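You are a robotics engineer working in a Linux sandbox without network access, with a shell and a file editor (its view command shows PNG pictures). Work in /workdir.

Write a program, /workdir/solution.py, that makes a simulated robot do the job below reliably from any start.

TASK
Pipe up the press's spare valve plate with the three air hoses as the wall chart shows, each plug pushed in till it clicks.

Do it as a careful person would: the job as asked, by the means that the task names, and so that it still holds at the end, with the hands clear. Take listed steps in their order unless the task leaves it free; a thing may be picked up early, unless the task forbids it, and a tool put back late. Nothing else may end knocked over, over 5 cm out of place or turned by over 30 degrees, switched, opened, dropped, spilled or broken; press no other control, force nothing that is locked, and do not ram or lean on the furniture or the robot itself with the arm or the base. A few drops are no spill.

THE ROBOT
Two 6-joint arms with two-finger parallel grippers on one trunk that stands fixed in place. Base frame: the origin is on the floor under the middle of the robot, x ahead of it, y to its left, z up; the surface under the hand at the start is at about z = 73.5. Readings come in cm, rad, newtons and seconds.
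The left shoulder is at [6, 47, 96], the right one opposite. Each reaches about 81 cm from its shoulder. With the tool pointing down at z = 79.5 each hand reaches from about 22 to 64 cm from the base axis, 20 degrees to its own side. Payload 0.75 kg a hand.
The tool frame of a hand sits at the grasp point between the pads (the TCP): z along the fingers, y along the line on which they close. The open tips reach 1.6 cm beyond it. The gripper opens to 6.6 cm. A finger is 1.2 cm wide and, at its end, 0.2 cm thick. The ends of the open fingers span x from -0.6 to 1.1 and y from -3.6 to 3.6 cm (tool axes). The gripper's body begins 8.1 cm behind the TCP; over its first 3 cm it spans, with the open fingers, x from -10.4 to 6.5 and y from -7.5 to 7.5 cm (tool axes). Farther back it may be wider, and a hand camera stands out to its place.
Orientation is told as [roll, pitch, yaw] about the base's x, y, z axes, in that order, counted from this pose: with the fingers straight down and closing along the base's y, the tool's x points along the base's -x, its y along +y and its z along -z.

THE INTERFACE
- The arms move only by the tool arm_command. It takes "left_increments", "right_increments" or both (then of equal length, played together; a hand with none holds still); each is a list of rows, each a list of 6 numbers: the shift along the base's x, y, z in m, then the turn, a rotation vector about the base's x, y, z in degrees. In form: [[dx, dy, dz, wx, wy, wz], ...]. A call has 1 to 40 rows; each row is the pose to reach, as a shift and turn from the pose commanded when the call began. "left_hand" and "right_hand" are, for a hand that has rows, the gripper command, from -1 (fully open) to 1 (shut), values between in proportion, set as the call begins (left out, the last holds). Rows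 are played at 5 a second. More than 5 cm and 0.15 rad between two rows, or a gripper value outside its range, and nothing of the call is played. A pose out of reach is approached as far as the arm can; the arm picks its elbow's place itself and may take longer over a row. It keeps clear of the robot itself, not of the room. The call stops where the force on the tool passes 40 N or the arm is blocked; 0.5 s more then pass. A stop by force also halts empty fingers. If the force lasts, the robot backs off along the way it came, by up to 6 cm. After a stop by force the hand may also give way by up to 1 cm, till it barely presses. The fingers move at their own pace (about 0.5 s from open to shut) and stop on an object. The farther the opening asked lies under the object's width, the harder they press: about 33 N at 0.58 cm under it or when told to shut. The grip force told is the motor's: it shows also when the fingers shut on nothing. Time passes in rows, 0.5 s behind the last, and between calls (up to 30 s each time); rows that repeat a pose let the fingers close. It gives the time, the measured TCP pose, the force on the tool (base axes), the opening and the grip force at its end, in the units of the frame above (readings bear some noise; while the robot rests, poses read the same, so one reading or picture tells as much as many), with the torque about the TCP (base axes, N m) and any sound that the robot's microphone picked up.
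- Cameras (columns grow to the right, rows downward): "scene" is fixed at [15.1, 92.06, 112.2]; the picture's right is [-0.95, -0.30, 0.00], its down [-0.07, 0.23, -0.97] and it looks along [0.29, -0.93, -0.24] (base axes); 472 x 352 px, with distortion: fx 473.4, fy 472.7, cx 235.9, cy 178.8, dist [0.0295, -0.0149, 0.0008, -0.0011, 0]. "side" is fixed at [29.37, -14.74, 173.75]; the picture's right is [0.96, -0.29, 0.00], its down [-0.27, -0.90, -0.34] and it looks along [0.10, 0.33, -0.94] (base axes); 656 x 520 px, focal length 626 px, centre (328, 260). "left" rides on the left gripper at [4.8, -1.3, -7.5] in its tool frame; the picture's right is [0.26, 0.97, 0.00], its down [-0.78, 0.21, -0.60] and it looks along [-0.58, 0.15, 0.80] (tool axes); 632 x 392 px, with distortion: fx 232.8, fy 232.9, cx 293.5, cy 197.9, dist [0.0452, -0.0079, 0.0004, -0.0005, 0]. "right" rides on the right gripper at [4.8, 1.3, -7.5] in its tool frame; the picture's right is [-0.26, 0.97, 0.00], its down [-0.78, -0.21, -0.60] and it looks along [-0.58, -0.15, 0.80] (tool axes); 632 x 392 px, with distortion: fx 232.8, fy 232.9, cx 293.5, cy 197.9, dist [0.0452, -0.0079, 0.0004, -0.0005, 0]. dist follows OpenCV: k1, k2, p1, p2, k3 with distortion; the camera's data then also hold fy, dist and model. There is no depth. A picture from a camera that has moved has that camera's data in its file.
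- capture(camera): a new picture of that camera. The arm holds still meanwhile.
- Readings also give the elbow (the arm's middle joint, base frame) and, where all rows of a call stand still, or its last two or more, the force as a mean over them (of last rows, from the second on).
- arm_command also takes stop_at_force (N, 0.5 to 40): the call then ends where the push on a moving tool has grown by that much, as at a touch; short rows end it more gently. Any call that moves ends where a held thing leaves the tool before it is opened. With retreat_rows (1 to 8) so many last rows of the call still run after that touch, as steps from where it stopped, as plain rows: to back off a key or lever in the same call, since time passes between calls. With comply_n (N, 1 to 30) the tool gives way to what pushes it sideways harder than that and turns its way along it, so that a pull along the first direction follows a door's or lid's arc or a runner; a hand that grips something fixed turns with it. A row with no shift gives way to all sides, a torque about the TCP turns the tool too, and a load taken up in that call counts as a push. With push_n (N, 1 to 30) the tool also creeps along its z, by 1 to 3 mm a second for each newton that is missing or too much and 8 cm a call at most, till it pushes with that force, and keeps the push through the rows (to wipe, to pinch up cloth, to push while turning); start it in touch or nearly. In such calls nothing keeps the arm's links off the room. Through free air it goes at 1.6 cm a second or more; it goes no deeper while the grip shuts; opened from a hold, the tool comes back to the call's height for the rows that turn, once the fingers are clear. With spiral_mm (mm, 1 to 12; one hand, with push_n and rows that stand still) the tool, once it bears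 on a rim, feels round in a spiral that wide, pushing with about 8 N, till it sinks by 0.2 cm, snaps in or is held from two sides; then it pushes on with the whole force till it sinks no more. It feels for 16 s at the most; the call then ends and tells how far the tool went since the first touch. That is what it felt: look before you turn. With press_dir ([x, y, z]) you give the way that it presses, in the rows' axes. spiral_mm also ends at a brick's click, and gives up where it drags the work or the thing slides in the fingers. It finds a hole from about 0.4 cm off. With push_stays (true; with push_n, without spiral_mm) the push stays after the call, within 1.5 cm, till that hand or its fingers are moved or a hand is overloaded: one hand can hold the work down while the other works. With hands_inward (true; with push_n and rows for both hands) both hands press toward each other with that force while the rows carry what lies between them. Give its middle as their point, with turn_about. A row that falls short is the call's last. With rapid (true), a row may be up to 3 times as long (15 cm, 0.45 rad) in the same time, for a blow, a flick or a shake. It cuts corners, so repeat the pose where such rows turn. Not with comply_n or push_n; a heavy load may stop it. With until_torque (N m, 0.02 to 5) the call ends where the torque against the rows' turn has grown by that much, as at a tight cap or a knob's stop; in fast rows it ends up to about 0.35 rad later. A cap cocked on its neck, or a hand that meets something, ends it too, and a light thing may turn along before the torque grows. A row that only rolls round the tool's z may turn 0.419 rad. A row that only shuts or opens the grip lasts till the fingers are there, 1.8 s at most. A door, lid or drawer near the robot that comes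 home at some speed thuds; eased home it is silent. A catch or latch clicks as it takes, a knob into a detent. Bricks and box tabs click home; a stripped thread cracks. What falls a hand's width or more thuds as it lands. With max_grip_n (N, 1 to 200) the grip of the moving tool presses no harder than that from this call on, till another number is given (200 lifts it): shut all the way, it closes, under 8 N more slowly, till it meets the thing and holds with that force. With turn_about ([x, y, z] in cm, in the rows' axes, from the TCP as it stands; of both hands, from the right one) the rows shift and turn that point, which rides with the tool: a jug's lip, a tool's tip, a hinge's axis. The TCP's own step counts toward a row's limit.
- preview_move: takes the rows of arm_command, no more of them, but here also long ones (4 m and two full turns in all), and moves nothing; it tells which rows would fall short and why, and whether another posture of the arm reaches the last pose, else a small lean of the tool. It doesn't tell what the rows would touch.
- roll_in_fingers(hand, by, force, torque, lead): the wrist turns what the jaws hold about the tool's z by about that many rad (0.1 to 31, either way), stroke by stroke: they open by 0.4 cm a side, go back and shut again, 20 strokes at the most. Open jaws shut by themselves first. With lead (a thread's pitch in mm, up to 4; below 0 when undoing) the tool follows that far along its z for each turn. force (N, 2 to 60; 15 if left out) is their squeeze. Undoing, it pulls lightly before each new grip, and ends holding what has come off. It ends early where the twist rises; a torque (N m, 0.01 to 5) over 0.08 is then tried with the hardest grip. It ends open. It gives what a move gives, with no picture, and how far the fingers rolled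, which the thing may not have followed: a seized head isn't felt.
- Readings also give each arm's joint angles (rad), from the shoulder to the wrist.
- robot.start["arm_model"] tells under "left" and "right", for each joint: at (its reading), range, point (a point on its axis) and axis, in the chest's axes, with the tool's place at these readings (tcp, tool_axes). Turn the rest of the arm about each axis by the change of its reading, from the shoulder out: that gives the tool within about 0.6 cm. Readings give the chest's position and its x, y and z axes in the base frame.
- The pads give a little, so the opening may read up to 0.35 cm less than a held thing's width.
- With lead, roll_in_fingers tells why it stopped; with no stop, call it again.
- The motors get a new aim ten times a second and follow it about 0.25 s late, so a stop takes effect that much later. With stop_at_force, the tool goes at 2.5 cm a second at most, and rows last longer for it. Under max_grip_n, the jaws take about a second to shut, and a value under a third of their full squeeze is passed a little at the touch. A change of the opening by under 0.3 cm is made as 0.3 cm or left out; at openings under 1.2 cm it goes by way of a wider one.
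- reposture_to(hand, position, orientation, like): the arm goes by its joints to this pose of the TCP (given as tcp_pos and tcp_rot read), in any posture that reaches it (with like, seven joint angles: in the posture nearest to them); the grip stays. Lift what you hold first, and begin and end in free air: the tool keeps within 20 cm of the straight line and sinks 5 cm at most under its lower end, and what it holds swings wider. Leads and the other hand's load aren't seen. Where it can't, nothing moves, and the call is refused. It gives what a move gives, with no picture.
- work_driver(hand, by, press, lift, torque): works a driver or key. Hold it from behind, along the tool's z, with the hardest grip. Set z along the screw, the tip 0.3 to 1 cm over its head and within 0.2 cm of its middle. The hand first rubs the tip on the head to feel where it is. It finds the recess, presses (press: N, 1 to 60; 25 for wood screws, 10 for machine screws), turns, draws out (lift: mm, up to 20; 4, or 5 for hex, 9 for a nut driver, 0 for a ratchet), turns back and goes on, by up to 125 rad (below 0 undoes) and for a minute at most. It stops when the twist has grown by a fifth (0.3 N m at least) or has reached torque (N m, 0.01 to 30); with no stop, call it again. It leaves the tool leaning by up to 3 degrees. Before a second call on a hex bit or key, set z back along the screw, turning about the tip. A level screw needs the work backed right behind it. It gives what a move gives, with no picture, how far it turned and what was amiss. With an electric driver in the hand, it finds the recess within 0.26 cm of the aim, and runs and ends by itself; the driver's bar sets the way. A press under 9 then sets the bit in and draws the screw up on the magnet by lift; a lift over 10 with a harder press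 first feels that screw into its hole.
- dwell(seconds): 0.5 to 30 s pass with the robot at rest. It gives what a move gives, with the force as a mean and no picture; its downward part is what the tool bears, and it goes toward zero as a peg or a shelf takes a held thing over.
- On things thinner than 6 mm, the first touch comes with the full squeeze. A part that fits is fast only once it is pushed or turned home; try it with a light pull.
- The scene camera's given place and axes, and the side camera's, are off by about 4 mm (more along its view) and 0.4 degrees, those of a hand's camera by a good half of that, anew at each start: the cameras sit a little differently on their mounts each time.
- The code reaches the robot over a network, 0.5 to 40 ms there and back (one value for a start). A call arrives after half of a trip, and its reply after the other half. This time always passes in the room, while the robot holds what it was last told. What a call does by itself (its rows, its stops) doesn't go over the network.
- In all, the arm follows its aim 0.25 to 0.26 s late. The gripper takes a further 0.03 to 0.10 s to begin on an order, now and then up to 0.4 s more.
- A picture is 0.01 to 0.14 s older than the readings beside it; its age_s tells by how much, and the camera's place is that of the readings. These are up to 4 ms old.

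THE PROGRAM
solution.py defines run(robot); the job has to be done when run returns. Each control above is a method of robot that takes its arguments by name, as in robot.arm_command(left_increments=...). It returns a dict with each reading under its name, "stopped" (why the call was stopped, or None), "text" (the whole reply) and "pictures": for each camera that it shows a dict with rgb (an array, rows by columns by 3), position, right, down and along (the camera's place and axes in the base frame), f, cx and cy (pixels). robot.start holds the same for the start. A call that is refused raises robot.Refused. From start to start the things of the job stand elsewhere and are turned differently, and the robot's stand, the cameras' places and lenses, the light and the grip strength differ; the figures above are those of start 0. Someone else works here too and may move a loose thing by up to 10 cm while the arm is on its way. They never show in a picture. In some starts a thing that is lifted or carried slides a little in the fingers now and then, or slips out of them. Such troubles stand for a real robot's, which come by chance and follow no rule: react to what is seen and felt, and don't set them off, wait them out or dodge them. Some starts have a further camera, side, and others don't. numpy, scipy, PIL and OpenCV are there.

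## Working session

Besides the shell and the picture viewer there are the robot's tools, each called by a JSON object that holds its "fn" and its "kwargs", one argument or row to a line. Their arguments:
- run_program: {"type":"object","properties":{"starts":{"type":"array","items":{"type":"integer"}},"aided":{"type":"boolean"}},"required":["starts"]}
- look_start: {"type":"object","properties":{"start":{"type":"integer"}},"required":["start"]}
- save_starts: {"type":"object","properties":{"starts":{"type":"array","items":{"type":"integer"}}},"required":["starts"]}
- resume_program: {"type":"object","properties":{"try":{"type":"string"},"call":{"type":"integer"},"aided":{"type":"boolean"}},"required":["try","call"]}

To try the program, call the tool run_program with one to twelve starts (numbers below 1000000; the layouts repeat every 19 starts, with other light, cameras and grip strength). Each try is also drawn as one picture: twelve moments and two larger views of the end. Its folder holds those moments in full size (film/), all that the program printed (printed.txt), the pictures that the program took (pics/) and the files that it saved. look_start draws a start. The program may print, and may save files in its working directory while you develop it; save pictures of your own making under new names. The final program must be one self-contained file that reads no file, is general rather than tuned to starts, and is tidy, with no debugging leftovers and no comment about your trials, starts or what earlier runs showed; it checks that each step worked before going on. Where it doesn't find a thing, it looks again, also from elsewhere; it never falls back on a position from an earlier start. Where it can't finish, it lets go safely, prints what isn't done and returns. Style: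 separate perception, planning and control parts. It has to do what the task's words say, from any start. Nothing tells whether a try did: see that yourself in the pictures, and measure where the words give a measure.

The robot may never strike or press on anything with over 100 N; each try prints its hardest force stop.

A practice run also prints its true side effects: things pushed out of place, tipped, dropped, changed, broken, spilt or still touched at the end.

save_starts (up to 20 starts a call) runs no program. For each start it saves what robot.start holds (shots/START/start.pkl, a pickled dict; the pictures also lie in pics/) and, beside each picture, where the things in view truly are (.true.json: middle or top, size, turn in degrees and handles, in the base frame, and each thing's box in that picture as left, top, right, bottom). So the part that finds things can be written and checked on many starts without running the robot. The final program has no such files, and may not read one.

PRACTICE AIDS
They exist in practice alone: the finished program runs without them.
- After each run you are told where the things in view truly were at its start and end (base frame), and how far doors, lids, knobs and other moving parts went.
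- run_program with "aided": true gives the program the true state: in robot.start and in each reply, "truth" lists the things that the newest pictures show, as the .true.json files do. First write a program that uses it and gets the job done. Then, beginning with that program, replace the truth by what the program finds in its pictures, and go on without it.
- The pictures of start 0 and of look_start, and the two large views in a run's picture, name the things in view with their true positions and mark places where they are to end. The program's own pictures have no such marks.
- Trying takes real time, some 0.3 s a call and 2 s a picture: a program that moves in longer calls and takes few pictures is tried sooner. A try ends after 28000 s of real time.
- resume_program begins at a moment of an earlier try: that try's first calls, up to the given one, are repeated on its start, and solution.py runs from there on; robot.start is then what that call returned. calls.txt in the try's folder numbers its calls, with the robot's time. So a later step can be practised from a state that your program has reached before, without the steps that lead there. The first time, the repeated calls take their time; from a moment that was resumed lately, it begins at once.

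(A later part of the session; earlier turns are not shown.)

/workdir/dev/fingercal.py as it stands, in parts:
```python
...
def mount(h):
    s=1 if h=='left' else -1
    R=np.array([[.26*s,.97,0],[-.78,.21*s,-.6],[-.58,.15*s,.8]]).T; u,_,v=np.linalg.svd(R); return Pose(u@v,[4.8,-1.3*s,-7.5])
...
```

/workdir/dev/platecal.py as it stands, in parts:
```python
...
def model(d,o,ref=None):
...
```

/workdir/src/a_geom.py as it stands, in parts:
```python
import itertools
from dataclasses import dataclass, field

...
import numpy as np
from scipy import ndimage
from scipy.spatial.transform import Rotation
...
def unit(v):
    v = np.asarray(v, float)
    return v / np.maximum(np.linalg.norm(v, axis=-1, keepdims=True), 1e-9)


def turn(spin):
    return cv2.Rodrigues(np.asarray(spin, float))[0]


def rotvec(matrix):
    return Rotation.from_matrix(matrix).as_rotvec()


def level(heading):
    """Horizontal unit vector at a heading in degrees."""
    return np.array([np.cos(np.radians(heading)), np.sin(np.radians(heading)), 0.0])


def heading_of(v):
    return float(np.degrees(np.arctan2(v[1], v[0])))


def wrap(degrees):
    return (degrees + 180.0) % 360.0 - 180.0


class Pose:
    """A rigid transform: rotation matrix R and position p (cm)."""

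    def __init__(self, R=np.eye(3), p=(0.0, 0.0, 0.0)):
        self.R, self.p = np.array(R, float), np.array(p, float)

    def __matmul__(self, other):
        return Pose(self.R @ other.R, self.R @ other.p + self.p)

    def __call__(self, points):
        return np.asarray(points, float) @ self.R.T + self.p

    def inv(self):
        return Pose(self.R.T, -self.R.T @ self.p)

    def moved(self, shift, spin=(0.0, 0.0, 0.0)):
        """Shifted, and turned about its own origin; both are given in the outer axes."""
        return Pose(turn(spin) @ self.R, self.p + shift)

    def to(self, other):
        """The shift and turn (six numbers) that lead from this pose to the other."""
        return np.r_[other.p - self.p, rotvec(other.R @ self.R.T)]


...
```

View /workdir/v/a.png

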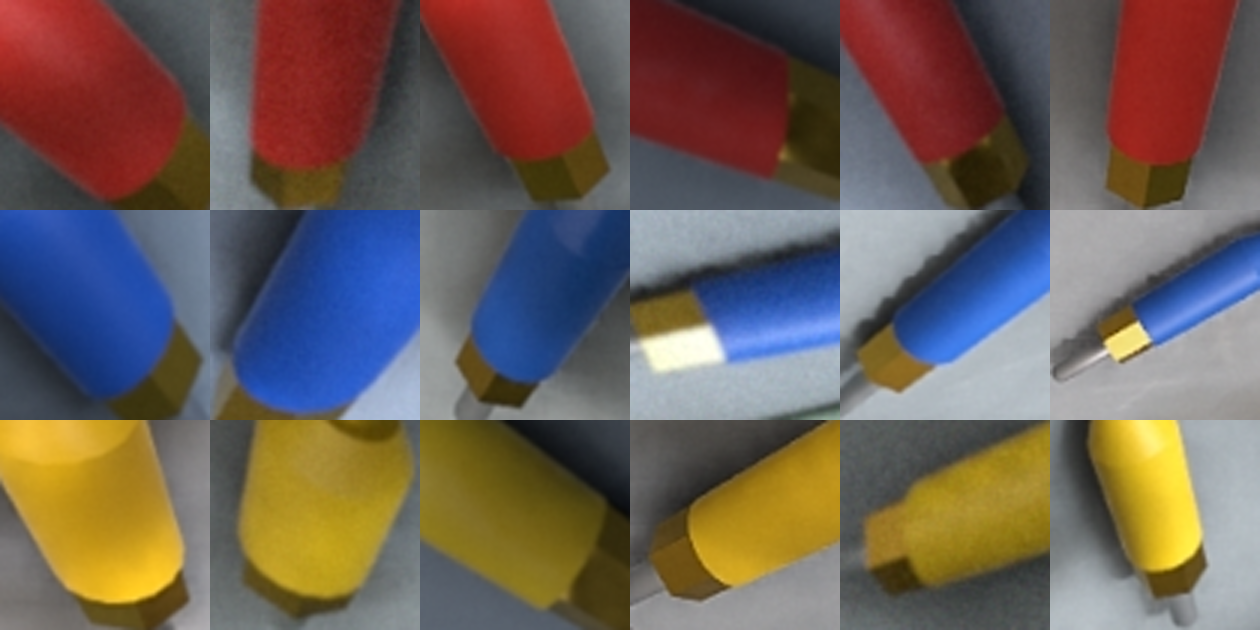

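```bash
cd /workdir; cat > src/b_image.py <<'E'
# ======================================================================================
# Perception: pictures and edge fitting
# ======================================================================================

LIGHT, BRASS, RED, BLUE = range(4)
CHANNEL = {"red": RED, "blue": BLUE, "yellow": BRASS}


def ramp(values, low, high):
    return np.clip((values - low) / (high - low), 0.0, 1.0)


def white_balanced(rgb):
    """Takes out the colour cast, going by the greyish pixels."""
    pixels = cv2.blur(rgb, (5, 5))[::4, ::4].reshape(-1, 3)
    gain = np.ones(3)
    for saturation in (0.35, 0.2):
        top, bottom = (pixels * gain).max(1), (pixels * gain).min(1)
        grey = pixels[(top > 60) & (top < 245) & (top - bottom < saturation * top)]
        if len(grey) > 200:
            gain = np.median(grey.mean(1, keepdims=True) / grey, axis=0)
    return (rgb * gain).astype(np.float32)


class Picture:
    """An image with its lens. `camera` is the best known pose of the camera; `hidden` marks the fingers."""

    def __init__(self, data):
        self.rgb = white_balanced(np.asarray(data["rgb"], np.float32)[:, :, :3])
        self.height, self.width = self.rgb.shape[:2]
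        self.focal = np.array([data["f"], data.get("fy") or data["f"]], float)
        self.centre = np.array([data["cx"], data["cy"]], float)
        self.dist = np.zeros(5) if data.get("dist") is None else np.array(data["dist"], float)
        u, _, vt = np.linalg.svd(np.array([data["right"], data["down"], data["along"]], float).T)
        self.reported = self.camera = Pose(u @ vt, data["position"])
        self.hidden = np.zeros((self.height, self.width), bool)
        red, green, blue = cv2.split(cv2.GaussianBlur(self.rgb, (0, 0), 0.6))
        self.channels = np.stack([0.3 * red + 0.59 * green + 0.11 * blue, 0.6 * red + 0.4 * green - blue,
                                  red - green, blue - red])
        redness = (red - green) / (red + green + 30)
        self.paint = {"red": ramp(redness, 0.17, 0.37) * ramp((red - green) / (red - blue + 1e-3), 0.5, 0.7),
                      "blue": ramp((blue - red) / (blue + red + 30), 0.17, 0.37),
                      "yellow": ramp((np.minimum(red, green) - blue) / (green + blue + 30), 0.15, 0.4)
                      * ramp(-redness, -0.37, -0.25)}

    def project(self, points):
        """Pixels of points given in the camera's axes; far off the picture if out of view."""
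        points = np.asarray(points, float)
        depth = np.maximum(points[..., 2], 1e-3)
        x, y = np.clip(points[..., 0] / depth, -2.2, 2.2), np.clip(points[..., 1] / depth, -2.2, 2.2)
        k1, k2, p1, p2, k3 = self.dist
        r2 = np.minimum(x * x + y * y, 4.0)
        radial = 1 + r2 * (k1 + r2 * (k2 + r2 * k3))
        xd = x * radial + 2 * p1 * x * y + p2 * (r2 + 2 * x * x)
        yd = y * radial + p1 * (r2 + 2 * y * y) + 2 * p2 * x * y
        return np.stack([xd, yd], -1) * self.focal + self.centre

    def pixels(self, points):
        """Pixels of points of the room."""
        return self.project(self.camera.inv()(points))

    def on_level(self, pixels, height):
        """Where the rays through pixels meet a level plane; far away if they miss it."""
        matrix = np.array([[self.focal[0], 0, self.centre[0]], [0, self.focal[1], self.centre[1]], [0, 0, 1]])
        flat = cv2.undistortPoints(np.asarray(pixels, float).reshape(-1, 1, 2), matrix, self.dist).reshape(-1, 2)
        rays = np.c_[flat, np.ones(len(flat))] @ self.camera.R.T
        return self.camera.p + rays * (height - self.camera.p[2]) / np.minimum(rays[:, 2:], -1e-3)

    def lookup(self, image, pixels):
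        """Nearest-pixel values of an image of this picture's size."""
        u = np.clip(np.rint(pixels[..., 0]).astype(int), 0, self.width - 1)
        v = np.clip(np.rint(pixels[..., 1]).astype(int), 0, self.height - 1)
        return image[v, u]

    def shows(self, pixels, border=3):
        u, v = pixels[..., 0], pixels[..., 1]
        inside = (u >= border) & (u < self.width - 1 - border) & (v >= border) & (v < self.height - 1 - border)
        return inside & ~self.lookup(self.hidden, pixels)


def sample(image, pixels):
    return ndimage.map_coordinates(image, [pixels[..., 1], pixels[..., 0]], order=1, mode="nearest")


def grown(mask, size):
    return cv2.dilate(mask.astype(np.uint8), np.ones((size, size))) > 0


@dataclass
class Edges:
    """Points on a model's edges: the image is `sign` brighter in `channel` against `outward`."""
    point: np.ndarray
    tangent: np.ndarray
    outward: np.ndarray
    channel: np.ndarray
    sign: np.ndarray
    sigma: np.ndarray

    @staticmethod
    def at(points, tangent, outward, channel, sign, sigma):
        count = len(points)
        vectors = [np.broadcast_to(v, (count, 3)) for v in (points, tangent, outward)]
        return Edges(*vectors, *(np.full(count, v) for v in (channel, sign, sigma)))

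    @staticmethod
    def line(start, end, count, outward, channel, sign, sigma):
        start, end = np.asarray(start, float), np.asarray(end, float)
        points = start + np.outer((np.arange(count) + 1) / (count + 1), end - start)
        return Edges.at(points, unit(end - start), outward, channel, sign, sigma)

    @staticmethod
    def join(parts):
        return Edges(*(np.concatenate(column) for column in zip(*(vars(part).values() for part in parts))))

    def __getitem__(self, keep):
        return Edges(*(column[keep] for column in vars(self).values()))

    def in_picture(self, picture, to_camera):
        """Pixels of the points, and the outward unit normals of the edges there."""
        pixels = picture.project(to_camera(self.point))
        along = unit(picture.project(to_camera(self.point + 0.02 * self.tangent)) - pixels)
        normals = np.c_[-along[:, 1], along[:, 0]]
        out = picture.project(to_camera(self.point + 0.02 * self.outward)) - pixels
        return pixels, normals * np.where(np.sum(out * normals, 1) < 0, -1.0, 1.0)[:, None]


def find_edges(picture, edges, pixels, normals, reach):
    """Looks along each normal for the step that the model expects. Gives offsets (px) and a found flag."""
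    steps = np.arange(-reach - 1.5, reach + 1.51, 0.5)
    along = np.c_[-normals[:, 1], normals[:, 0]]
    spots = pixels[:, None, None] + steps[None, :, None, None] * normals[:, None, None] \
        + np.array([-1.0, 0.0, 1.0])[None, None, :, None] * along[:, None, None]
    profile = np.zeros(spots.shape[:2])
    for index, image in enumerate(picture.channels):
        mine = edges.channel == index
        profile[mine] = sample(image, spots[mine]).mean(2)
    slope = (profile[:, :-4] - profile[:, 4:]) * edges.sign[:, None]
    steps = steps[2:-2]
    middle = slope[:, 1:-1]
    peaks = (middle >= slope[:, :-2]) & (middle >= slope[:, 2:]) & (middle > 5.0)
    merit = peaks * np.sqrt(np.maximum(middle, 0)) * np.exp(-0.7 * (steps[1:-1] / reach) ** 2)
    best, rows = merit.argmax(1) + 1, np.arange(len(pixels))
    before, top, after = (slope[rows, best + k] for k in (-1, 0, 1))
    fraction = np.clip(0.5 * (before - after) / np.minimum(before - 2 * top + after, -1e-6), -1, 1)
    return steps[best] + 0.5 * fraction, merit.max(1) > 0


@dataclass
class Fit:
    """A fitted change of pose (shift, turn), and how many of the edge points in view agree with it."""
    change: np.ndarray
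    covariance: np.ndarray
    agreeing: int
    share: float


def fit_edges(picture, to_camera, model, prior, reaches, guess=np.zeros(6), covered=None):
    """Fits the change of pose for which model(eye), placed by to_camera(change), lies on the picture's edges.

    `prior` is the change's covariance. Blur shifts edges a little, so each channel has a bias of its own.
    """
    x = np.r_[guess, np.zeros(len(picture.channels))]
    information = np.linalg.inv(block_diag(prior, 0.3 ** 2 * np.eye(len(picture.channels))))
    for reach in reaches:
        placed = to_camera(x[:6])
        edges = model(placed.inv().p)
        pixels, normals = edges.in_picture(picture, placed)
        seen = picture.shows(pixels) & (covered is None or ~picture.lookup(covered, pixels))
        offsets, found = find_edges(picture, edges, pixels, normals, reach)
        keep = seen & found
        edges, targets, normals = edges[keep], (pixels + offsets[:, None] * normals)[keep], normals[keep]

        def misses(x):
            across = np.sum((picture.project(to_camera(x[:6])(edges.point)) - targets) * normals, 1)
            return (across + x[6 + edges.channel] * edges.sign) / edges.sigma

        for _ in range(4):
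            miss = misses(x)
            jacobian = np.stack([(misses(x + 1e-4 * e) - miss) / 1e-4 for e in np.eye(len(x))], 1)
            weighted = jacobian / (1 + (miss / max(1.5, reach / 1.5)) ** 2)[:, None]
            hessian = weighted.T @ jacobian + information
            x = x - np.linalg.solve(hessian, weighted.T @ miss + information @ x)
    agreeing = int(np.sum(np.abs(misses(x)) < 2))
    return Fit(x[:6], np.linalg.inv(hessian)[:6, :6], agreeing, agreeing / max(seen.sum(), 1))


def spread(shift, degrees):
    """A covariance of shift and turn from standard deviations."""
    return np.diag(np.square(np.r_[np.broadcast_to(shift, 3), np.radians(np.broadcast_to(degrees, 3))]))


def edge_support(picture, edges, pixels, normals, blur):
    """For each of many placings of a model (pixels: placing, point), how well it lies on edges."""
    smooth = [cv2.GaussianBlur(image, (0, 0), blur) for image in picture.channels[:BRASS + 1]]
    slopes = np.stack([np.stack(np.gradient(image)[::-1], -1) for image in smooth], 2)
    slopes /= np.linalg.norm(slopes, axis=-1, keepdims=True) + 3
    scores = []
    for batch in pixels:
        found = picture.lookup(slopes, batch)[:, np.arange(len(normals)), edges.channel]
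        fall = np.maximum(0, -np.sum(found * normals, -1) * edges.sign)
        scores.append(np.mean(picture.shows(batch) * fall ** 2, 1))
    return np.concatenate(scores)


E
cat > src/c_plate.py <<'E'
# ======================================================================================
# Perception: the valve plate and the wall chart
# ======================================================================================
# The work frame stands on the table under the middle of the port faces, x into the ports, z up.

PORTS = {"OUT": 22.0, "P": 12.0, "A": 7.0, "B": 2.0, "CAP": -8.0, "ROD": -18.0}
PORT_FACE, PORT_HEIGHT, WALL = -0.08, 4.45, 8.6

# Corners, brightness (none where the body is no plain box) and edge radius of each body on the plate.
BODIES = [((-1.19, -26.9, 0.0), (9.19, 26.9, 0.86), 55, 0.08),
          ((0.0, 19.52, 0.86), (4.88, 24.47, 7.95), 30, 0.2),
          ((0.0, -0.69, 0.86), (3.48, 14.69, 7.95), 145, 0.2),
          ((0.0, -10.18, 0.86), (4.91, -5.82, 7.95), 145, 0.2),
          ((0.0, -20.18, 0.86), (4.91, -15.82, 7.95), 145, 0.2),
          ((0.27, 3.6, 7.95), (3.33, 10.4, 10.9), None, 0.0),
          ((0.3, -18.0, 1.2), (4.6, -8.0, 7.2), None, 0.0),
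          ((0.6, 20.2, 7.95), (4.2, 23.8, 13.0), None, 0.0),
          ((1.5, -25.0, 3.0), (4.0, -18.0, 5.5), None, 0.0)]
LOW, HIGH = (np.array([body[k] for body in BODIES]) for k in (0, 1))
BRIGHTNESS = np.array([body[2] or np.nan for body in BODIES] + [165, 95])


def port_point(port):
    return np.array([PORT_FACE, PORTS[port], PORT_HEIGHT])


def ring(count):
    """Unit vectors round the x axis, beginning at the top."""
    angles = np.arange(count) * 2 * np.pi / count
    return np.c_[np.zeros(count), np.sin(angles), np.cos(angles)]


@cache
def port_edges():
    """The brass hexagon, the bore and the label of each port."""
    parts = []
    for port in PORTS:
        centre = port_point(port)
        for a, b in zip(ring(6), np.roll(ring(6), 1, 0)):
            parts.append(Edges.line(centre + 0.922 * a, centre + 0.922 * b, 3, unit(a + b), BRASS, 1, 0.4))
        parts.append(Edges.at(centre + 0.3 * ring(8), np.cross(X, ring(8)), ring(8), LIGHT, -1, 0.4))
        label, half_width, half_height = centre + 2.2 * Z, 1.72 * Y, 0.825 * Z
        for side in (-1, 1):
            for out, along, count in ((side * half_width, half_height, 4), (side * half_height, half_width, 7)):
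                parts.append(Edges.line(label + out - along, label + out + along, count, unit(out), LIGHT, 1, 0.4))
    return Edges.join(parts)


def body_seen(eye, points):
    """The index of the body that each line of sight meets first; after the bodies come table and wall."""
    rays = unit(points - eye) + 1e-9
    a, b = (LOW - eye) / rays[:, None], (HIGH - eye) / rays[:, None]
    enter, leave = np.minimum(a, b).max(2), np.maximum(a, b).min(2)
    ranges = np.c_[np.where(enter < leave, enter, -1), -eye[2] / rays[:, 2], (WALL - eye[0]) / rays[:, 0]]
    return np.where(ranges > 0, ranges, np.inf).argmin(1)


def plate_edges(eye):
    """The plate's edges that show with some contrast from the eye."""
    parts, owners = [], []
    for index, (_, _, brightness, radius) in enumerate(BODIES):
        low, high = LOW[index], HIGH[index]
        for (along, i, j), upper in itertools.product([(0, 1, 2), (1, 2, 0), (2, 0, 1)], np.ndindex(2, 2)):
            faces_eye = [eye[k] > high[k] if up else eye[k] < low[k] for k, up in zip((i, j), upper)]
            if brightness and faces_eye[0] != faces_eye[1]:
                corner, direction = np.zeros(3), np.eye(3)[along]
                corner[[i, j]] = 2 * np.array(upper) - 1
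                middle = (low + high) / 2 + corner * ((high - low) / 2 - radius)
                outward = unit(np.cross(direction, middle - eye))
                outward *= np.sign(outward @ corner)
                middle, half = middle + radius * outward, direction * (high - low) / 2
                count = max(1, int((high - low)[along] / 0.6))
                parts.append(Edges.line(middle - half, middle + half, count, outward, LIGHT, 1, 0.7))
                owners += [index] * count
    outlines, ports = Edges.join(parts), port_edges()
    step = (0.1 + 0.004 * np.linalg.norm(outlines.point - eye, axis=1))[:, None] * outlines.outward
    inner, outer = body_seen(eye, outlines.point - step), body_seen(eye, outlines.point + step)
    contrast = np.nan_to_num(BRIGHTNESS[inner] - BRIGHTNESS[outer])
    outlines.sign = np.sign(contrast)
    too_fine = (ports.sign < 0) & (np.linalg.norm(ports.point - eye, axis=1) > 26)
    return Edges.join([outlines[(inner == owners) & (np.abs(contrast) > 24)], ports[~too_fine & (eye[0] < -1)]])


def hose_cover(picture):
    """Pixels that a red or blue hose covers."""
    return grown(np.maximum(picture.paint["red"], picture.paint["blue"]) > 0.9, 7)


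def find_plate(picture, table_height):
    """Searches a picture of a fixed camera for the plate. Gives its pose in the base frame, and the fit."""
    edges = plate_edges(picture.reported.p - [52.0, 10.0, table_height])
    edges = edges[edges.channel == LIGHT][::2]
    _, normals = edges.in_picture(picture, picture.reported.inv() @ Pose(p=[52.0, 10.0, table_height]))
    places = np.array([[x, y, table_height] for x in np.arange(38, 66, 0.6) for y in np.arange(-12, 32, 0.6)])
    turns = [turn(Z * angle) for angle in np.radians(np.arange(-12, 13, 2))]
    pixels = (picture.pixels(edges.point @ R.T + places[:, None]) for R in turns)
    which, where = divmod(edge_support(picture, edges, pixels, normals, 1.2).argmax(), len(places))
    plate = Pose(turns[which], places[where])
    fit = fit_edges(picture, lambda x: picture.reported.inv() @ plate.moved(x[:3], x[3:]), plate_edges,
                    spread([2, 2, 0.2], [0.05, 0.05, 2]), (5, 3, 2, 2), covered=hose_cover(picture))
    return plate.moved(fit.change[:3], fit.change[3:]), fit


def locate_camera(picture, holder, mount, prior):
    """Fits the change of the holder's pose with which the camera on it sees the plate as pictured."""
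    def to_camera(change):
        return (holder.moved(change[:3], change[3:]) @ mount).inv()

    covered, camera = hose_cover(picture), holder @ mount
    fit = fit_edges(picture, to_camera, plate_edges, prior, (6, 4, 2, 2), covered=covered)
    sway = min(3 * np.sqrt(np.diag(prior)[3:].max()), 0.12)
    if fit.share < 0.6 or sway > 0.05:
        edges = plate_edges(camera.p)
        pixels, normals = edges.in_picture(picture, camera.inv())
        seen = picture.shows(pixels, -20)
        if seen.sum() > 20:
            steps = np.arange(-sway, sway, 2.5 / picture.focal[0])
            spins = np.array(list(itertools.product(steps, steps, np.linspace(-sway, sway, 7) / 2))) @ camera.R.T
            pixels = (picture.project(np.array([(edges.point[seen] - camera.p) @ turn(w) @ camera.R for w in batch]))
                      for batch in np.array_split(spins, 7))
            spin = spins[edge_support(picture, edges[seen], pixels, normals[seen], 1.5).argmax()]
            guess = np.r_[np.cross(spin, holder.p - camera.p), spin]
            other = fit_edges(picture, to_camera, plate_edges, prior, (8, 5, 3, 2, 2), guess, covered)
            fit = max(fit, other, key=lambda f: f.agreeing)
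    return fit if fit.agreeing >= 25 and fit.share >= 0.4 else None


E
sed -i 's/^from dataclasses import dataclass, field/from dataclasses import dataclass, field\nfrom functools import cache/; s/^from scipy import ndimage/from scipy import ndimage\nfrom scipy.linalg import block_diag/' src/a_geom.py
cp src/b_image.py /tmp/b_new.py
cat > dev/S.py <<'E'
import glob,pickle,json,time
for _f in sorted(glob.glob('/workdir/src/[a-z]_*.py')): exec(compile(open(_f).read(),_f,'exec'))
np.set_printoptions(precision=2,suppress=True,linewidth=180)
def load(i): return pickle.load(open(f'/workdir/shots/{i}/start.pkl','rb'))
def truth(i):
    out={}
    for c in('side','scene','left','right'):
        for t in json.load(open(f'/workdir/shots/{i}/pics/000_{c}.true.json'))['things']:
            if 'plug' in t['name']: out[tuple(t['centre'])]=t
    return list(out.values())
def tplate(p): return np.array([round((p[0]-.7)/5)*5+.78,round((p[1]+1)/5)*5-1,73.5])
def show(P,s=1): return cv2.resize(np.clip(P.rgb[:,:,::-1],0,255).astype(np.uint8),None,fx=s,fy=s,interpolation=cv2.INTER_CUBIC)
def dots(im,uv,s=1,col=(0,255,0),r=1):
    for u in uv: cv2.circle(im,tuple(np.rint((u+.5)*s-.5).astype(int).tolist()),r,col,-1)
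    return im
def grid(ims,cols):
    h=max(i.shape[0] for i in ims); w=max(i.shape[1] for i in ims); rows=-(-len(ims)//cols); W=np.zeros((rows*h,cols*w,3),np.uint8)
    for k,i in enumerate(ims): W[k//cols*h:k//cols*h+i.shape[0],k%cols*w:k%cols*w+i.shape[1]]=i
    return W
E
cd dev; nproc; cat > u1.py <<'E'
from S import *
from multiprocessing import Pool
def f(i):
    s=load(i); o=f'{i}'
    for c in('scene','side'):
        t=time.time(); P=Picture(s['pictures'][c]); W,F=find_plate(P,73.5)
        o+=f' | {c} {W.p-tplate(W.p)} {np.degrees(rotvec(W.R))[2]:.2f} {F.agreeing} {F.share:.2f} {time.time()-t:.1f}s'
    return o+str(tplate(W.p))
print('\n'.join(Pool(4).map(f,range(19))))
E
OMP_NUM_THREADS=1 python u1.py
```

```text
2
0 | scene [-0.26  0.26 -0.08] -0.03 470 0.92 3.4s | side [-0.22 -0.46  0.27] -0.14 460 0.81 4.4s[55.78 14.   73.5 ]
1 | scene [-0.76 -0.42  0.56] 0.31 478 0.94 3.3s | side [-0.03  0.06  0.11] 0.16 488 0.94 3.9s[55.78  9.   73.5 ]
2 | scene [-0.26  0.   -0.49] -0.43 479 0.92 3.8s | side [0.32 0.37 0.33] 0.16 449 0.71 6.8s[50.78 14.   73.5 ]
3 | scene [0.18 0.07 0.44] 0.16 491 0.94 5.1s | side [-0.03 -0.19  0.1 ] -0.02 487 0.91 3.7s[55.78 19.   73.5 ]
4 | scene [-0.02  0.34  0.03] -0.19 494 0.92 4.0s | side [ 0.28 -0.54  0.46] 0.14 450 0.73 4.5s[50.78  9.   73.5 ]
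5 | scene [-0.32  0.15  1.17] 0.34 487 0.93 3.5s | side [0.05 0.22 0.09] 0.04 478 0.78 5.0s[55.78  9.   73.5 ]
6 | scene [-0.06 -0.03  0.58] 0.26 450 0.93 3.9s | side [-0.4  -0.19  0.78] -0.00 498 0.93 6.3s[50.78  9.   73.5 ]
7 | scene [-0.71 -0.59 -0.74] -0.21 422 0.89 5.0s | side [0.34 0.37 0.29] -0.05 515 0.96 4.3s[45.78  9.   73.5 ]
8 | scene [-0.23 -0.21 -0.37] 0.01 483 0.93 4.0s | side [0.28 0.28 0.14] -0.18 431 0.72 6.2s[50.78 14.   73.5 ]
9 | scene [ 0.28  0.21 -0.57] 0.26 466 0.91 3.2s | side [ 0.14 -0.25  0.1 ] -0.16 512 0.86 6.1s[55.78 14.   73.5 ]
10 | scene [-0.42  0.35 -0.05] -0.02 474 0.92 3.3s | side [-0.39  0.29  0.15] -0.14 463 0.80 4.2s[55.78 14.   73.5 ]
11 | scene [-0.08  0.83  0.39] 0.14 423 0.83 3.2s | side [-0.14 -0.23  0.25] -0.13 495 0.97 3.4s[50.78  9.   73.5 ]
12 | scene [-0.2   0.25 -0.48] -0.35 467 0.92 4.7s | side [0.25 0.48 0.65] 0.08 414 0.68 4.2s[50.78 14.   73.5 ]
13 | scene [ 0.03 -0.19 -0.42] 0.20 471 0.94 4.8s | side [-0.07  0.34  0.05] -0.14 502 0.96 3.1s[50.78 14.   73.5 ]
14 | scene [ 0.16 -0.68  0.77] -0.14 457 0.84 3.6s | side [-0.05 -0.26  0.46] -0.19 459 0.73 4.7s[50.78  4.   73.5 ]
15 | scene [ 0.   -0.33  0.22] 0.01 449 0.89 3.2s | side [ 0.11  0.03 -0.35] -0.31 437 0.72 4.2s[50.78  9.   73.5 ]
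16 | scene [ 0.38  0.64 -0.57] 0.13 470 0.94 3.9s | side [-0.13 -0.13  0.84] -0.10 491 0.92 2.1s[55.78  9.   73.5 ]
17 | scene [1.08 0.19 0.88] 0.45 467 0.91 1.5s | side [-0.27 -0.28  0.23] 0.04 465 0.76 2.1s[55.78 14.   73.5 ]
18 | scene [-1.08 -0.32  0.21] 0.12 449 0.89 2.3s | side [-0.21 -0.39  0.91] -0.26 500 0.89 1.7s[55.78  9.   73.5 ]
```

```bash
cd /workdir; sed -i 's/spread(\[2, 2, 0.2\], \[0.05, 0.05, 2\])/spread([2, 2, 0.7], [0.4, 0.4, 2])/' src/c_plate.py; cat > src/d_plug.py <<'E'
# ======================================================================================
# Perception: fingers, plugs and hoses
# ======================================================================================
# A plug's frame sits in its middle, x towards its tip. Measures are (place along x, radius).

REAR, SHOULDER, RIM, NUT, TIP = (-2.5, 0.47), (-1.8, 0.75), (0.35, 0.75), (1.1, 0.66), (2.5, 0.27)
RADIUS = SHOULDER[1]

# Corners of a finger in the tool frame, y counted from its pad.
TIP_FRONT, TIP_BACK = np.array([-0.16, 0.0, 1.54]), np.array([0.83, 0.04, 1.65])
ROOT_FRONT, ROOT_BACK = np.array([-1.8, 0.46, -3.0]), np.array([1.33, 1.32, -1.0])


def on_finger(points, side, width):
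    return (np.asarray(points, float) + width / 2 * Y) * [1, side, 1]


def fit_mount(picture, mount, width):
    """Corrects a hand camera's place on the tool by the outlines of the fingers."""
    lines = [(TIP_FRONT, ROOT_FRONT, 14, -Y - 0.3 * X), (TIP_FRONT, TIP_BACK, 5, Z - Y),
             (TIP_BACK, ROOT_BACK, 12, X + Z)]
    edges = Edges.join([Edges.line(*on_finger([a, b], side, width), count, out * [1, side, 1], LIGHT, -1, 0.5)
                        for a, b, count, out in lines for side in (-1, 1)])
    return fit_edges(picture, lambda x: mount.moved(x[:3], x[3:]).inv(), lambda eye: edges,
                     spread([0.2, 0.2, 0.25], 0.25), (12, 8, 4, 2))


def finger_mask(picture, mount, width):
    root = TIP_FRONT + 1.9 * (ROOT_FRONT - TIP_FRONT)
    outlines = [[TIP_BACK, TIP_FRONT, root, [1, 6, -6.5], TIP_BACK + 2.4 * (ROOT_BACK - TIP_BACK)],
                [[1.85, 0.6, -3.5], [1.85, 8, -3.5], [1, 8, -7], root]]
    mask = np.zeros((picture.height, picture.width), np.uint8)
    for outline, side in itertools.product(outlines, (-1, 1)):
        corners = on_finger(outline, side, width)
        border = np.linspace(corners, np.roll(corners, -1, 0), 8, axis=1).reshape(-1, 3)
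        cv2.fillPoly(mask, [np.rint(picture.project(mount.inv()(border))).astype(np.int32)], 1)
    return grown(mask, 7)


def plug_pose(centre, axis):
    axis = unit(axis)
    left = unit(np.cross(Z, axis))
    return Pose(np.c_[axis, left, np.cross(axis, left)], centre)


def plug_edges(colour, eye):
    """The outline of a plug's coloured sleeve as seen from the eye, in the plug's frame."""
    radial, channel = ring(48), CHANNEL[colour]
    taper = unit([SHOULDER[1] - REAR[1], SHOULDER[0] - REAR[0]])
    surfaces = [-X + 0 * radial, taper[1] * radial - taper[0] * X, radial]
    parts = []
    for k, (place, radius) in enumerate((REAR, SHOULDER, RIM)):
        points = place * X + radius * radial
        facing = [np.sum(unit(eye - points) * normal, 1) for normal in surfaces]
        if k < 2:
            keep = (facing[k] * facing[k + 1] < 0) & ((np.abs(radial @ unit(np.cross(X, eye))) * radius > 0.5)
                                                      | (eye[0] > place))
            outward = surfaces[k] + surfaces[k + 1]
        else:
            keep, outward = facing[2] > 0.05, radial + X
        parts.append(Edges.at(points, np.cross(X, radial), outward, channel, 1, 0.5)[keep])
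    towards = unit(eye * [0, 1, 1])
    for (start, end), normal, count in (((REAR, SHOULDER), taper, 3), ((SHOULDER, RIM), (0.0, 1.0), 10)):
        lean = (end[1] + normal[0] / normal[1] * (eye[0] - end[0])) / np.linalg.norm(eye[1:])
        for side in (-1, 1) if abs(lean) < 0.9 else ():
            out = lean * towards + side * np.sqrt(1 - lean ** 2) * np.cross(X, towards)
            parts.append(Edges.line(start[0] * X + start[1] * out, end[0] * X + end[1] * out, count, out,
                                    channel, 1, 0.5))
    return Edges.join(parts)


# Spots (along, sideways, towards the eye) about a plug: on the sleeve, beside it, before it, on and beside the hose.
ON_SLEEVE = [(s, k, 0.2) for s in (-1.8, -1.2, -0.6, 0.0) for k in (-0.48, 0.0, 0.48)]
BESIDE = [(s, k, 0.0) for s in (-1.7, -0.9, -0.1) for k in (-1.05, 1.05)]
BEFORE = [(s, k, 0.75) for s in (1.6, 2.3) for k in (-0.45, 0.0, 0.45)]
ON_NUT = [(0.75, k, 0.6) for k in (-0.25, 0.0, 0.25)]
ON_HOSE = [(s, k, 0.0) for s in (-2.9, -3.7) for k in (-0.3, 0.0, 0.3)]
BESIDE_HOSE = [(-2.8, k, -0.3) for k in (-0.75, 0.75)]


def plug_likeness(picture, colour, centres, axes):
    """How much the picture looks like a plug at each place and direction, from 0 to 1."""
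    sideways = unit(np.cross(axes, picture.camera.p - centres))
    frames = np.stack([axes, sideways, np.cross(sideways, axes)], 1)

    def paint(spots, name=colour):
        pixels = picture.pixels(centres[:, None] + np.array(spots) @ frames)
        return np.where(picture.shows(pixels, 0), picture.lookup(picture.paint[name], pixels), 0.4)

    nut = paint(ON_NUT, "yellow") * (1 if colour == "yellow" else 1 - paint(ON_NUT))
    hose = paint(ON_HOSE).reshape(-1, 2, 3).max(2)
    parts = [paint(ON_SLEEVE), 1 - paint(BESIDE), 1 - paint(BEFORE), nut, hose, 1 - paint(BESIDE_HOSE)]
    return np.prod([1 - weight * (1 - part.mean(1)) for part, weight in zip(parts, (1, 0.8, 0.7, 0.3, 0.4, 0.3))], 0)


def fit_plug(picture, colour, pose, prior, guess=np.zeros(6)):
    """Fits a plug's outline. The prior is given in the axes of the plug."""
    def placed(change):
        return pose @ Pose(turn(change[3:]), change[:3])

    scale = picture.focal[0] / np.linalg.norm(pose.p - picture.camera.p)
    reaches = [max(2.0, round(scale * size)) for size in (0.3, 0.2, 0.1, 0.07)]
    fit = fit_edges(picture, lambda x: picture.camera.inv() @ placed(x), lambda eye: plug_edges(colour, eye),
                    prior, reaches, guess)
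    return placed(fit.change), fit


@dataclass
class Sighting:
    """A loose plug: how sure the sight is (0 to 1), and how fine (pixels a centimetre)."""
    colour: str
    pose: Pose
    sureness: float
    scale: float

    @property
    def heading(self):
        return heading_of(self.pose.R[:, 0])


def find_plugs(picture, colour):
    """The plugs of one colour that lie on the table before the plate, the surest first."""
    thickness = cv2.distanceTransform((picture.paint[colour] > 0.5).astype(np.uint8), cv2.DIST_L2, 5)
    rows, columns = np.nonzero(thickness >= 1.9)
    if not len(rows):
        return []
    spots = picture.on_level(np.c_[columns, rows], RADIUS)
    radii = thickness[rows, columns] * np.linalg.norm(spots - picture.camera.p, axis=1) / picture.focal[0]
    spots = spots[(radii > 0.5) & (radii < 2.0) & (spots[:, 0] > -42) & (spots[:, 0] < 0) & (np.abs(spots[:, 1]) < 48)]
    spots = spots[np.unique(np.rint(spots / 0.2), axis=0, return_index=True)[1]][:1500]
    directions = np.array([level(heading) for heading in range(0, 360, 10)])
    axes = np.tile(directions, (len(spots), 1))
    centres = np.repeat(spots, len(directions), 0) + 0.8 * axes
    scores = plug_likeness(picture, colour, centres, axes)
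    found = []
    while len(found) < 3 and len(scores) and scores.max() > 0.3:
        best = scores.argmax()
        pose, fit = fit_plug(picture, colour, plug_pose(centres[best], axes[best]),
                             spread([0.5, 0.5, 0.12], [0.01, 4, 8]))
        likeness = max(scores[best], plug_likeness(picture, colour, pose.p[None], pose.R[None, :, 0])[0])
        scale = picture.focal[0] / np.linalg.norm(pose.p - picture.camera.p)
        found.append(Sighting(colour, pose, likeness * np.sqrt(fit.share), scale))
        middles = centres - 0.8 * axes
        scores[np.linalg.norm(middles - middles[best], axis=1) < 1.4] = 0
    return sorted(found, key=lambda plug: -plug.sureness)


E
cd dev; cat > u2.py <<'E'
from S import *
def nmount(s,h):
    T=Pose(Rotation.from_euler('xyz',s[h+'_tcp_rot']).as_matrix()@TOOL_DOWN,s[h+'_tcp_pos']); return T.inv()@Picture(s['pictures'][h]).reported
def build():
    out=[]
    for i in range(19):
        s=load(i); Ws=[]
        for c in('scene','side'):
            P=Picture(s['pictures'][c]); W,F=find_plate(P,73.5); out.append(dict(i=i,c=c,data=s['pictures'][c],cam=W.inv()@P.reported,off=tplate(W.p),hid=P.hidden))
        off=tplate(W.p); items=[(h,s['pictures'][h],6.6) for h in('left','right')]
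        if i in(1,4,7,14): items+=[(e[1],e[2]['pictures'][e[1]],e[3][e[1]+'_width']) for e in pickle.load(open(f'/workdir/runs/005_start{i}/log.pkl','rb'))[1] if e[0]=='cap']
        M={}
        for h,data,w in items:
            P=Picture(data); N=nmount(s,h)
            if h not in M: F=fit_mount(P,N,w); M[h]=N.moved(F.change[:3],F.change[3:]); print(i,h,'mount',F.change[:3],F.agreeing,round(F.share,2),end=' ')
            P.hidden=finger_mask(P,M[h],w); T=Pose(p=off).inv()@P.reported@N.inv(); t=time.time()
            F=locate_camera(P,T,M[h],spread(.8,2.5))
            if data is s['pictures'][h]: print(None if F is None else (F.change[:3],np.degrees(F.change[3:]),F.agreeing,round(F.share,2)),round(time.time()-t,2))
            if F: out.append(dict(i=i,c=h,data=data,cam=T.moved(F.change[:3],F.change[3:])@M[h],off=off,hid=P.hidden))
            else: print('nofit',i,h)
    pickle.dump(out,open('/tmp/ds.pkl','wb'))
if __name__=='__main__': build()
E
python u2.py
```

```text
0 left mount [ 0.05  0.12 -0.05] 62 1.0 (array([-0.06, -0.03, -0.05]), array([-0.57,  0.04,  0.21]), 351, np.float64(0.96)) 0.35
0 right mount [-0.16  0.28 -0.07] 62 1.0 (array([ 0.6 , -0.4 ,  0.17]), array([-0.97, -0.23,  2.37]), 138, np.float64(0.87)) 0.24
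1 left mount [-0.11 -0.02  0.33] 62 1.0 (array([-0.01,  0.35, -0.36]), array([-0.4 ,  0.67, -3.51]), 163, np.float64(0.91)) 0.28
1 right mount [ 0.2   0.15 -0.03] 59 0.95 (array([0.05, 0.56, 0.04]), array([ 0.54, -1.91,  2.25]), 171, np.float64(0.9)) 0.26
2 left mount [-0.34  0.11  0.6 ] 60 0.97 (array([0.45, 0.88, 0.06]), array([2.84, 0.82, 2.21]), 325, np.float64(0.96)) 0.37
2 right mount [-0.38 -0.14  0.28] 61 0.98 (array([ 0.72, -0.66,  0.02]), array([-2.8 , -1.08,  2.72]), 153, np.float64(0.88)) 0.27
3 left mount [ 0.12 -0.04 -0.22] 60 0.97 (array([ 0.14,  0.13, -0.17]), array([ 2.61, -2.85, -0.  ]), 289, np.float64(0.94)) 0.33
3 right mount [ 0.45  0.27 -0.12] 62 1.0 (array([ 0.58, -0.3 , -0.44]), array([-1.8 , -1.34,  1.32]), 118, np.float64(0.94)) 0.25
4 left mount [ 0.02 -0.02  0.2 ] 61 0.98 (array([-0.1 , -0.16,  0.25]), array([-2.34,  1.97, -0.54]), 300, np.float64(0.9)) 0.57
4 right mount [-0.09 -0.15  0.2 ] 62 1.0 (array([-0.19,  0.13, -0.15]), array([ 2.06,  0.6 , -1.89]), 223, np.float64(0.93)) 0.53
5 left mount [ 0.05  0.05 -0.26] 60 0.97 (array([ 0.2 , -0.63,  0.04]), array([ 0.59, -3.88, -2.7 ]), 271, np.float64(0.97)) 0.46
5 right mount [0.26 0.15 0.06] 62 1.0 (array([ 0.35, -0.04,  0.02]), array([-0.36, -0.14,  0.1 ]), 130, np.float64(0.92)) 0.36
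6 left mount [ 0.14  0.08 -0.31] 62 1.0 (array([-0.38, -0.14, -0.05]), array([-3.07,  1.68,  0.51]), 304, np.float64(0.97)) 0.35
6 right mount [ 0.19  0.28 -0.26] 61 0.98 (array([0.06, 0.05, 0.19]), array([ 2.61,  1.95, -0.71]), 142, np.float64(0.95)) 0.24
7 left mount [ 0.36 -0.13 -0.33] 61 0.98 (array([ 0.02, -0.1 ,  0.01]), array([-0.22,  0.27,  2.63]), 384, np.float64(0.9)) 0.39
7 right mount [ 0.17 -0.13  0.03] 59 0.95 (array([ 0.13,  0.22, -0.1 ]), array([-0.53, -1.83,  1.92]), 281, np.float64(0.95)) 0.32
8 left mount [ 0.14  0.03 -0.31] 62 1.0 (array([ 0.13,  0.01, -0.02]), array([-0.7 ,  0.68, -3.36]), 279, np.float64(0.92)) 0.31
8 right mount [-0.34 -0.19  0.01] 62 1.0 (array([-0.16, -0.21, -0.13]), array([1.71, 2.18, 1.47]), 145, np.float64(0.93)) 0.24
9 left mount [ 0.23 -0.12  0.23] 61 0.98 (array([0.34, 0.11, 0.21]), array([-0.27,  0.83, -2.46]), 360, np.float64(0.94)) 0.33
9 right mount [-0.22 -0.22  0.22] 61 0.98 (array([ 0.46, -0.44,  0.14]), array([-0.12,  0.72,  0.35]), 171, np.float64(0.89)) 0.27
10 left mount [ 0.05  0.05 -0.26] 62 1.0 (array([0.06, 0.13, 0.38]), array([-1.66,  2.07, -1.91]), 366, np.float64(0.95)) 0.35
10 right mount [ 0.33  0.07 -0.35] 62 1.0 (array([0.87, 0.48, 0.26]), array([-1.2 , -0.99,  2.25]), 97, np.float64(0.92)) 0.21
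11 left mount [ 0.11  0.01 -0.12] 62 1.0 (array([0.8 , 0.6 , 0.04]), array([ 3.7 , -1.37, -0.8 ]), 300, np.float64(0.98)) 0.33
11 right mount [-0.27  0.15  0.13] 61 0.98 (array([-0.11,  0.74,  0.16]), array([ 3.77,  1.44, -3.84]), 183, np.float64(0.89)) 0.26
12 left mount [ 0.21 -0.17 -0.18] 61 0.98 (array([-0.24,  0.09,  0.03]), array([-3.07,  2.81, -0.15]), 321, np.float64(0.97)) 0.34
12 right mount [-0.11 -0.17  0.06] 62 1.0 (array([ 0.48, -0.11,  0.03]), array([0.03, 0.46, 5.08]), 174, np.float64(0.89)) 0.26
13 left mount [-0.07 -0.06  0.17] 59 0.95 (array([ 0.06,  0.04, -0.27]), array([-0.37,  0.67,  1.49]), 348, np.float64(0.97)) 0.35
13 right mount [-0.04  0.27  0.02] 62 1.0 (array([0.08, 0.35, 0.23]), array([2.64, 1.79, 3.13]), 188, np.float64(0.88)) 0.26
14 left mount [-0.1  -0.05  0.09] 62 1.0 (array([0.02, 0.44, 0.14]), array([-0.54,  2.21,  0.37]), 316, np.float64(0.98)) 0.35
14 right mount [-0.23 -0.17  0.1 ] 61 0.98 (array([ 0.47, -0.75,  0.01]), array([-1.49,  0.22,  1.07]), 128, np.float64(0.93)) 0.25
nofit 14 right
15 left mount [ 0.13 -0.07  0.08] 60 0.97 (array([-0.17,  0.07,  0.01]), array([-2.44,  1.58,  2.08]), 319, np.float64(0.9)) 0.34
15 right mount [-0.28  0.28  0.03] 60 0.97 (array([ 0.77, -0.4 , -0.37]), array([-3.82, -1.11, -0.82]), 130, np.float64(0.95)) 0.24
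16 left mount [-0.16  0.08 -0.3 ] 61 0.98 (array([0.17, 0.22, 0.02]), array([-0.13,  0.83, -0.56]), 394, np.float64(0.94)) 0.38
16 right mount [-0.13 -0.08  0.08] 61 0.98 (array([ 0.38, -0.1 ,  0.14]), array([-0.22, -0.89,  1.3 ]), 152, np.float64(0.88)) 0.25
17 left mount [ 0.01 -0.16 -0.08] 61 0.98 (array([-0.08, -0.16, -0.02]), array([-1.23,  0.04,  1.84]), 283, np.float64(0.98)) 0.31
17 right mount [-0.2  -0.09 -0.26] 61 0.98 (array([-0.02,  0.99, -0.05]), array([ 2.19, -3.65,  0.75]), 159, np.float64(0.88)) 0.22
18 left mount [-0.11  0.14  0.16] 62 1.0 (array([-0.14,  0.52,  0.19]), array([-1.33,  3.63,  0.36]), 401, np.float64(0.96)) 0.36
18 right mount [ 0.21 -0.16  0.03] 62 1.0 (array([ 0.2 , -0.44, -0.01]), array([1.87, 3.85, 4.59]), 131, np.float64(0.9)) 0.2
```

```bash
cd /workdir/dev; cat > u3.py <<'E'
from S import *
import sys
DS=pickle.load(open('/tmp/ds.pkl','rb'))
def mk(d):
    P=Picture(d['data']); P.camera=d['cam']; P.hidden=d['hid']; return P
def run():
  rows=[]; t0=time.time()
  for k,d in enumerate(DS):
    P=mk(d); T=truth(d['i'])
    for col in CHANNEL:
        S=find_plugs(P,col); TT=[t for t in T if t['name'].startswith(col)]; used=set()
        for t in TT:
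            c=np.array(t['centre'])-d['off']; a=level(t['yaw']+90); vis=P.shows(P.pixels(c+np.outer([-2.5,0,1.2],a))).all()
            m=[j for j,s in enumerate(S) if np.linalg.norm(s.pose.p-c)<1.5 and abs(wrap(s.heading-t['yaw']-90))<30]
            if m: s=S[m[0]]; used.add(m[0]); e=s.pose.p-c; rows.append((k,d['i'],d['c'],col,'hit',s.sureness,s.scale,e@a,e@np.cross(Z,a),e[2],wrap(s.heading-t['yaw']-90),c))
            elif vis: rows.append((k,d['i'],d['c'],col,'miss',0,0,0,0,0,0,c))
        for j,s in enumerate(S):
            if j not in used: rows.append((k,d['i'],d['c'],col,'false',s.sureness,s.scale,0,0,0,0,s.pose.p))
  print(time.time()-t0,len(DS)); pickle.dump(rows,open('/tmp/rows.pkl','wb'))
  for cam in(('scene',),('side',),('left','right')):
    for col in CHANNEL:
        R=[r for r in rows if r[2] in cam and r[3]==col]; H=np.array([r[5:11] for r in R if r[4]=='hit']); F=np.sort([r[5] for r in R if r[4]=='false'])[::-1]
        print(cam[0],col,'hit',len(H),'sure pct',np.percentile(H[:,0],[2,10,50]),'err',np.median(H[:,2:],0),H[:,2:].std(0),'miss',sum(r[4]=='miss' for r in R),'false',len(F),F[:6])
if __name__=='__main__': run()
E
python u3.py
```

```text
31.49445080757141 187
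scene red hit 38 sure pct [0.52 0.58 0.71] err [ 0.11 -0.15  0.06 -0.16] [0.11 0.24 0.04 5.  ] miss 0 false 3 [0.69 0.49 0.41]
scene blue hit 34 sure pct [0.5  0.58 0.72] err [ 0.08 -0.1   0.06 -0.64] [0.12 0.36 0.04 7.79] miss 4 false 21 [0.7  0.69 0.68 0.6  0.57 0.54]
scene yellow hit 31 sure pct [0.39 0.41 0.58] err [ 0.11 -0.19  0.08 -1.18] [0.22 0.27 0.03 7.17] miss 7 false 19 [0.61 0.59 0.57 0.56 0.49 0.49]
side red hit 37 sure pct [0.64 0.69 0.82] err [ 0.01  0.01  0.05 -0.01] [0.06 0.06 0.04 2.31] miss 1 false 4 [0.86 0.75 0.36 0.21]
side blue hit 28 sure pct [0.54 0.6  0.74] err [0.01 0.04 0.05 0.15] [0.04 0.1  0.04 2.66] miss 10 false 22 [0.71 0.56 0.39 0.39 0.36 0.36]
side yellow hit 35 sure pct [0.38 0.65 0.81] err [ 0.06 -0.01  0.05 -0.04] [0.22 0.05 0.02 2.45] miss 3 false 12 [0.82 0.77 0.59 0.58 0.57 0.54]
left red hit 161 sure pct [0.28 0.51 0.87] err [0.02 0.03 0.03 0.27] [0.14 0.06 0.05 3.02] miss 0 false 98 [0.5  0.48 0.47 0.47 0.41 0.38]
left blue hit 131 sure pct [0.38 0.53 0.83] err [0.01 0.04 0.03 0.68] [0.1  0.09 0.04 2.91] miss 0 false 82 [0.81 0.63 0.47 0.47 0.45 0.44]
left yellow hit 161 sure pct [0.3  0.51 0.86] err [ 0.05 -0.01  0.03 -0.37] [0.21 0.05 0.04 3.83] miss 9 false 140 [1.   0.99 0.99 0.98 0.97 0.88]
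```

```bash
cd /workdir/dev; cat > u4.py <<'E'
from u3 import *
rows=pickle.load(open('/tmp/rows.pkl','rb')); kind=sys.argv[1]
R=[r for r in rows if r[4]==kind]; R.sort(key=lambda r:-r[5]); 
if kind=='hit': R=R[::-1]
ims=[]
for r in R[:40]:
    P=mk(DS[r[0]]); u=P.pixels(r[-1]); sc=P.focal[0]/np.linalg.norm(r[-1]-P.camera.p); z=min(150/(10*sc),4)
    M=np.array([[z,0,80-z*u[0]],[0,z,80-z*u[1]]]); im=cv2.warpAffine(show(P),M,(160,160),flags=cv2.INTER_CUBIC); cv2.circle(im,(80,80),2,(0,255,0),-1)
    cv2.putText(im,f'{r[1]} {r[2][:2]} {r[3][0]} {r[5]:.2f} {r[6]:.0f}',(2,12),0,.45,(255,255,255),1); ims.append(im)
cv2.imwrite('../v/%s.png'%kind,grid(ims,8))
E
python u4.py false; python u4.py miss
```

```text
(no output)
```

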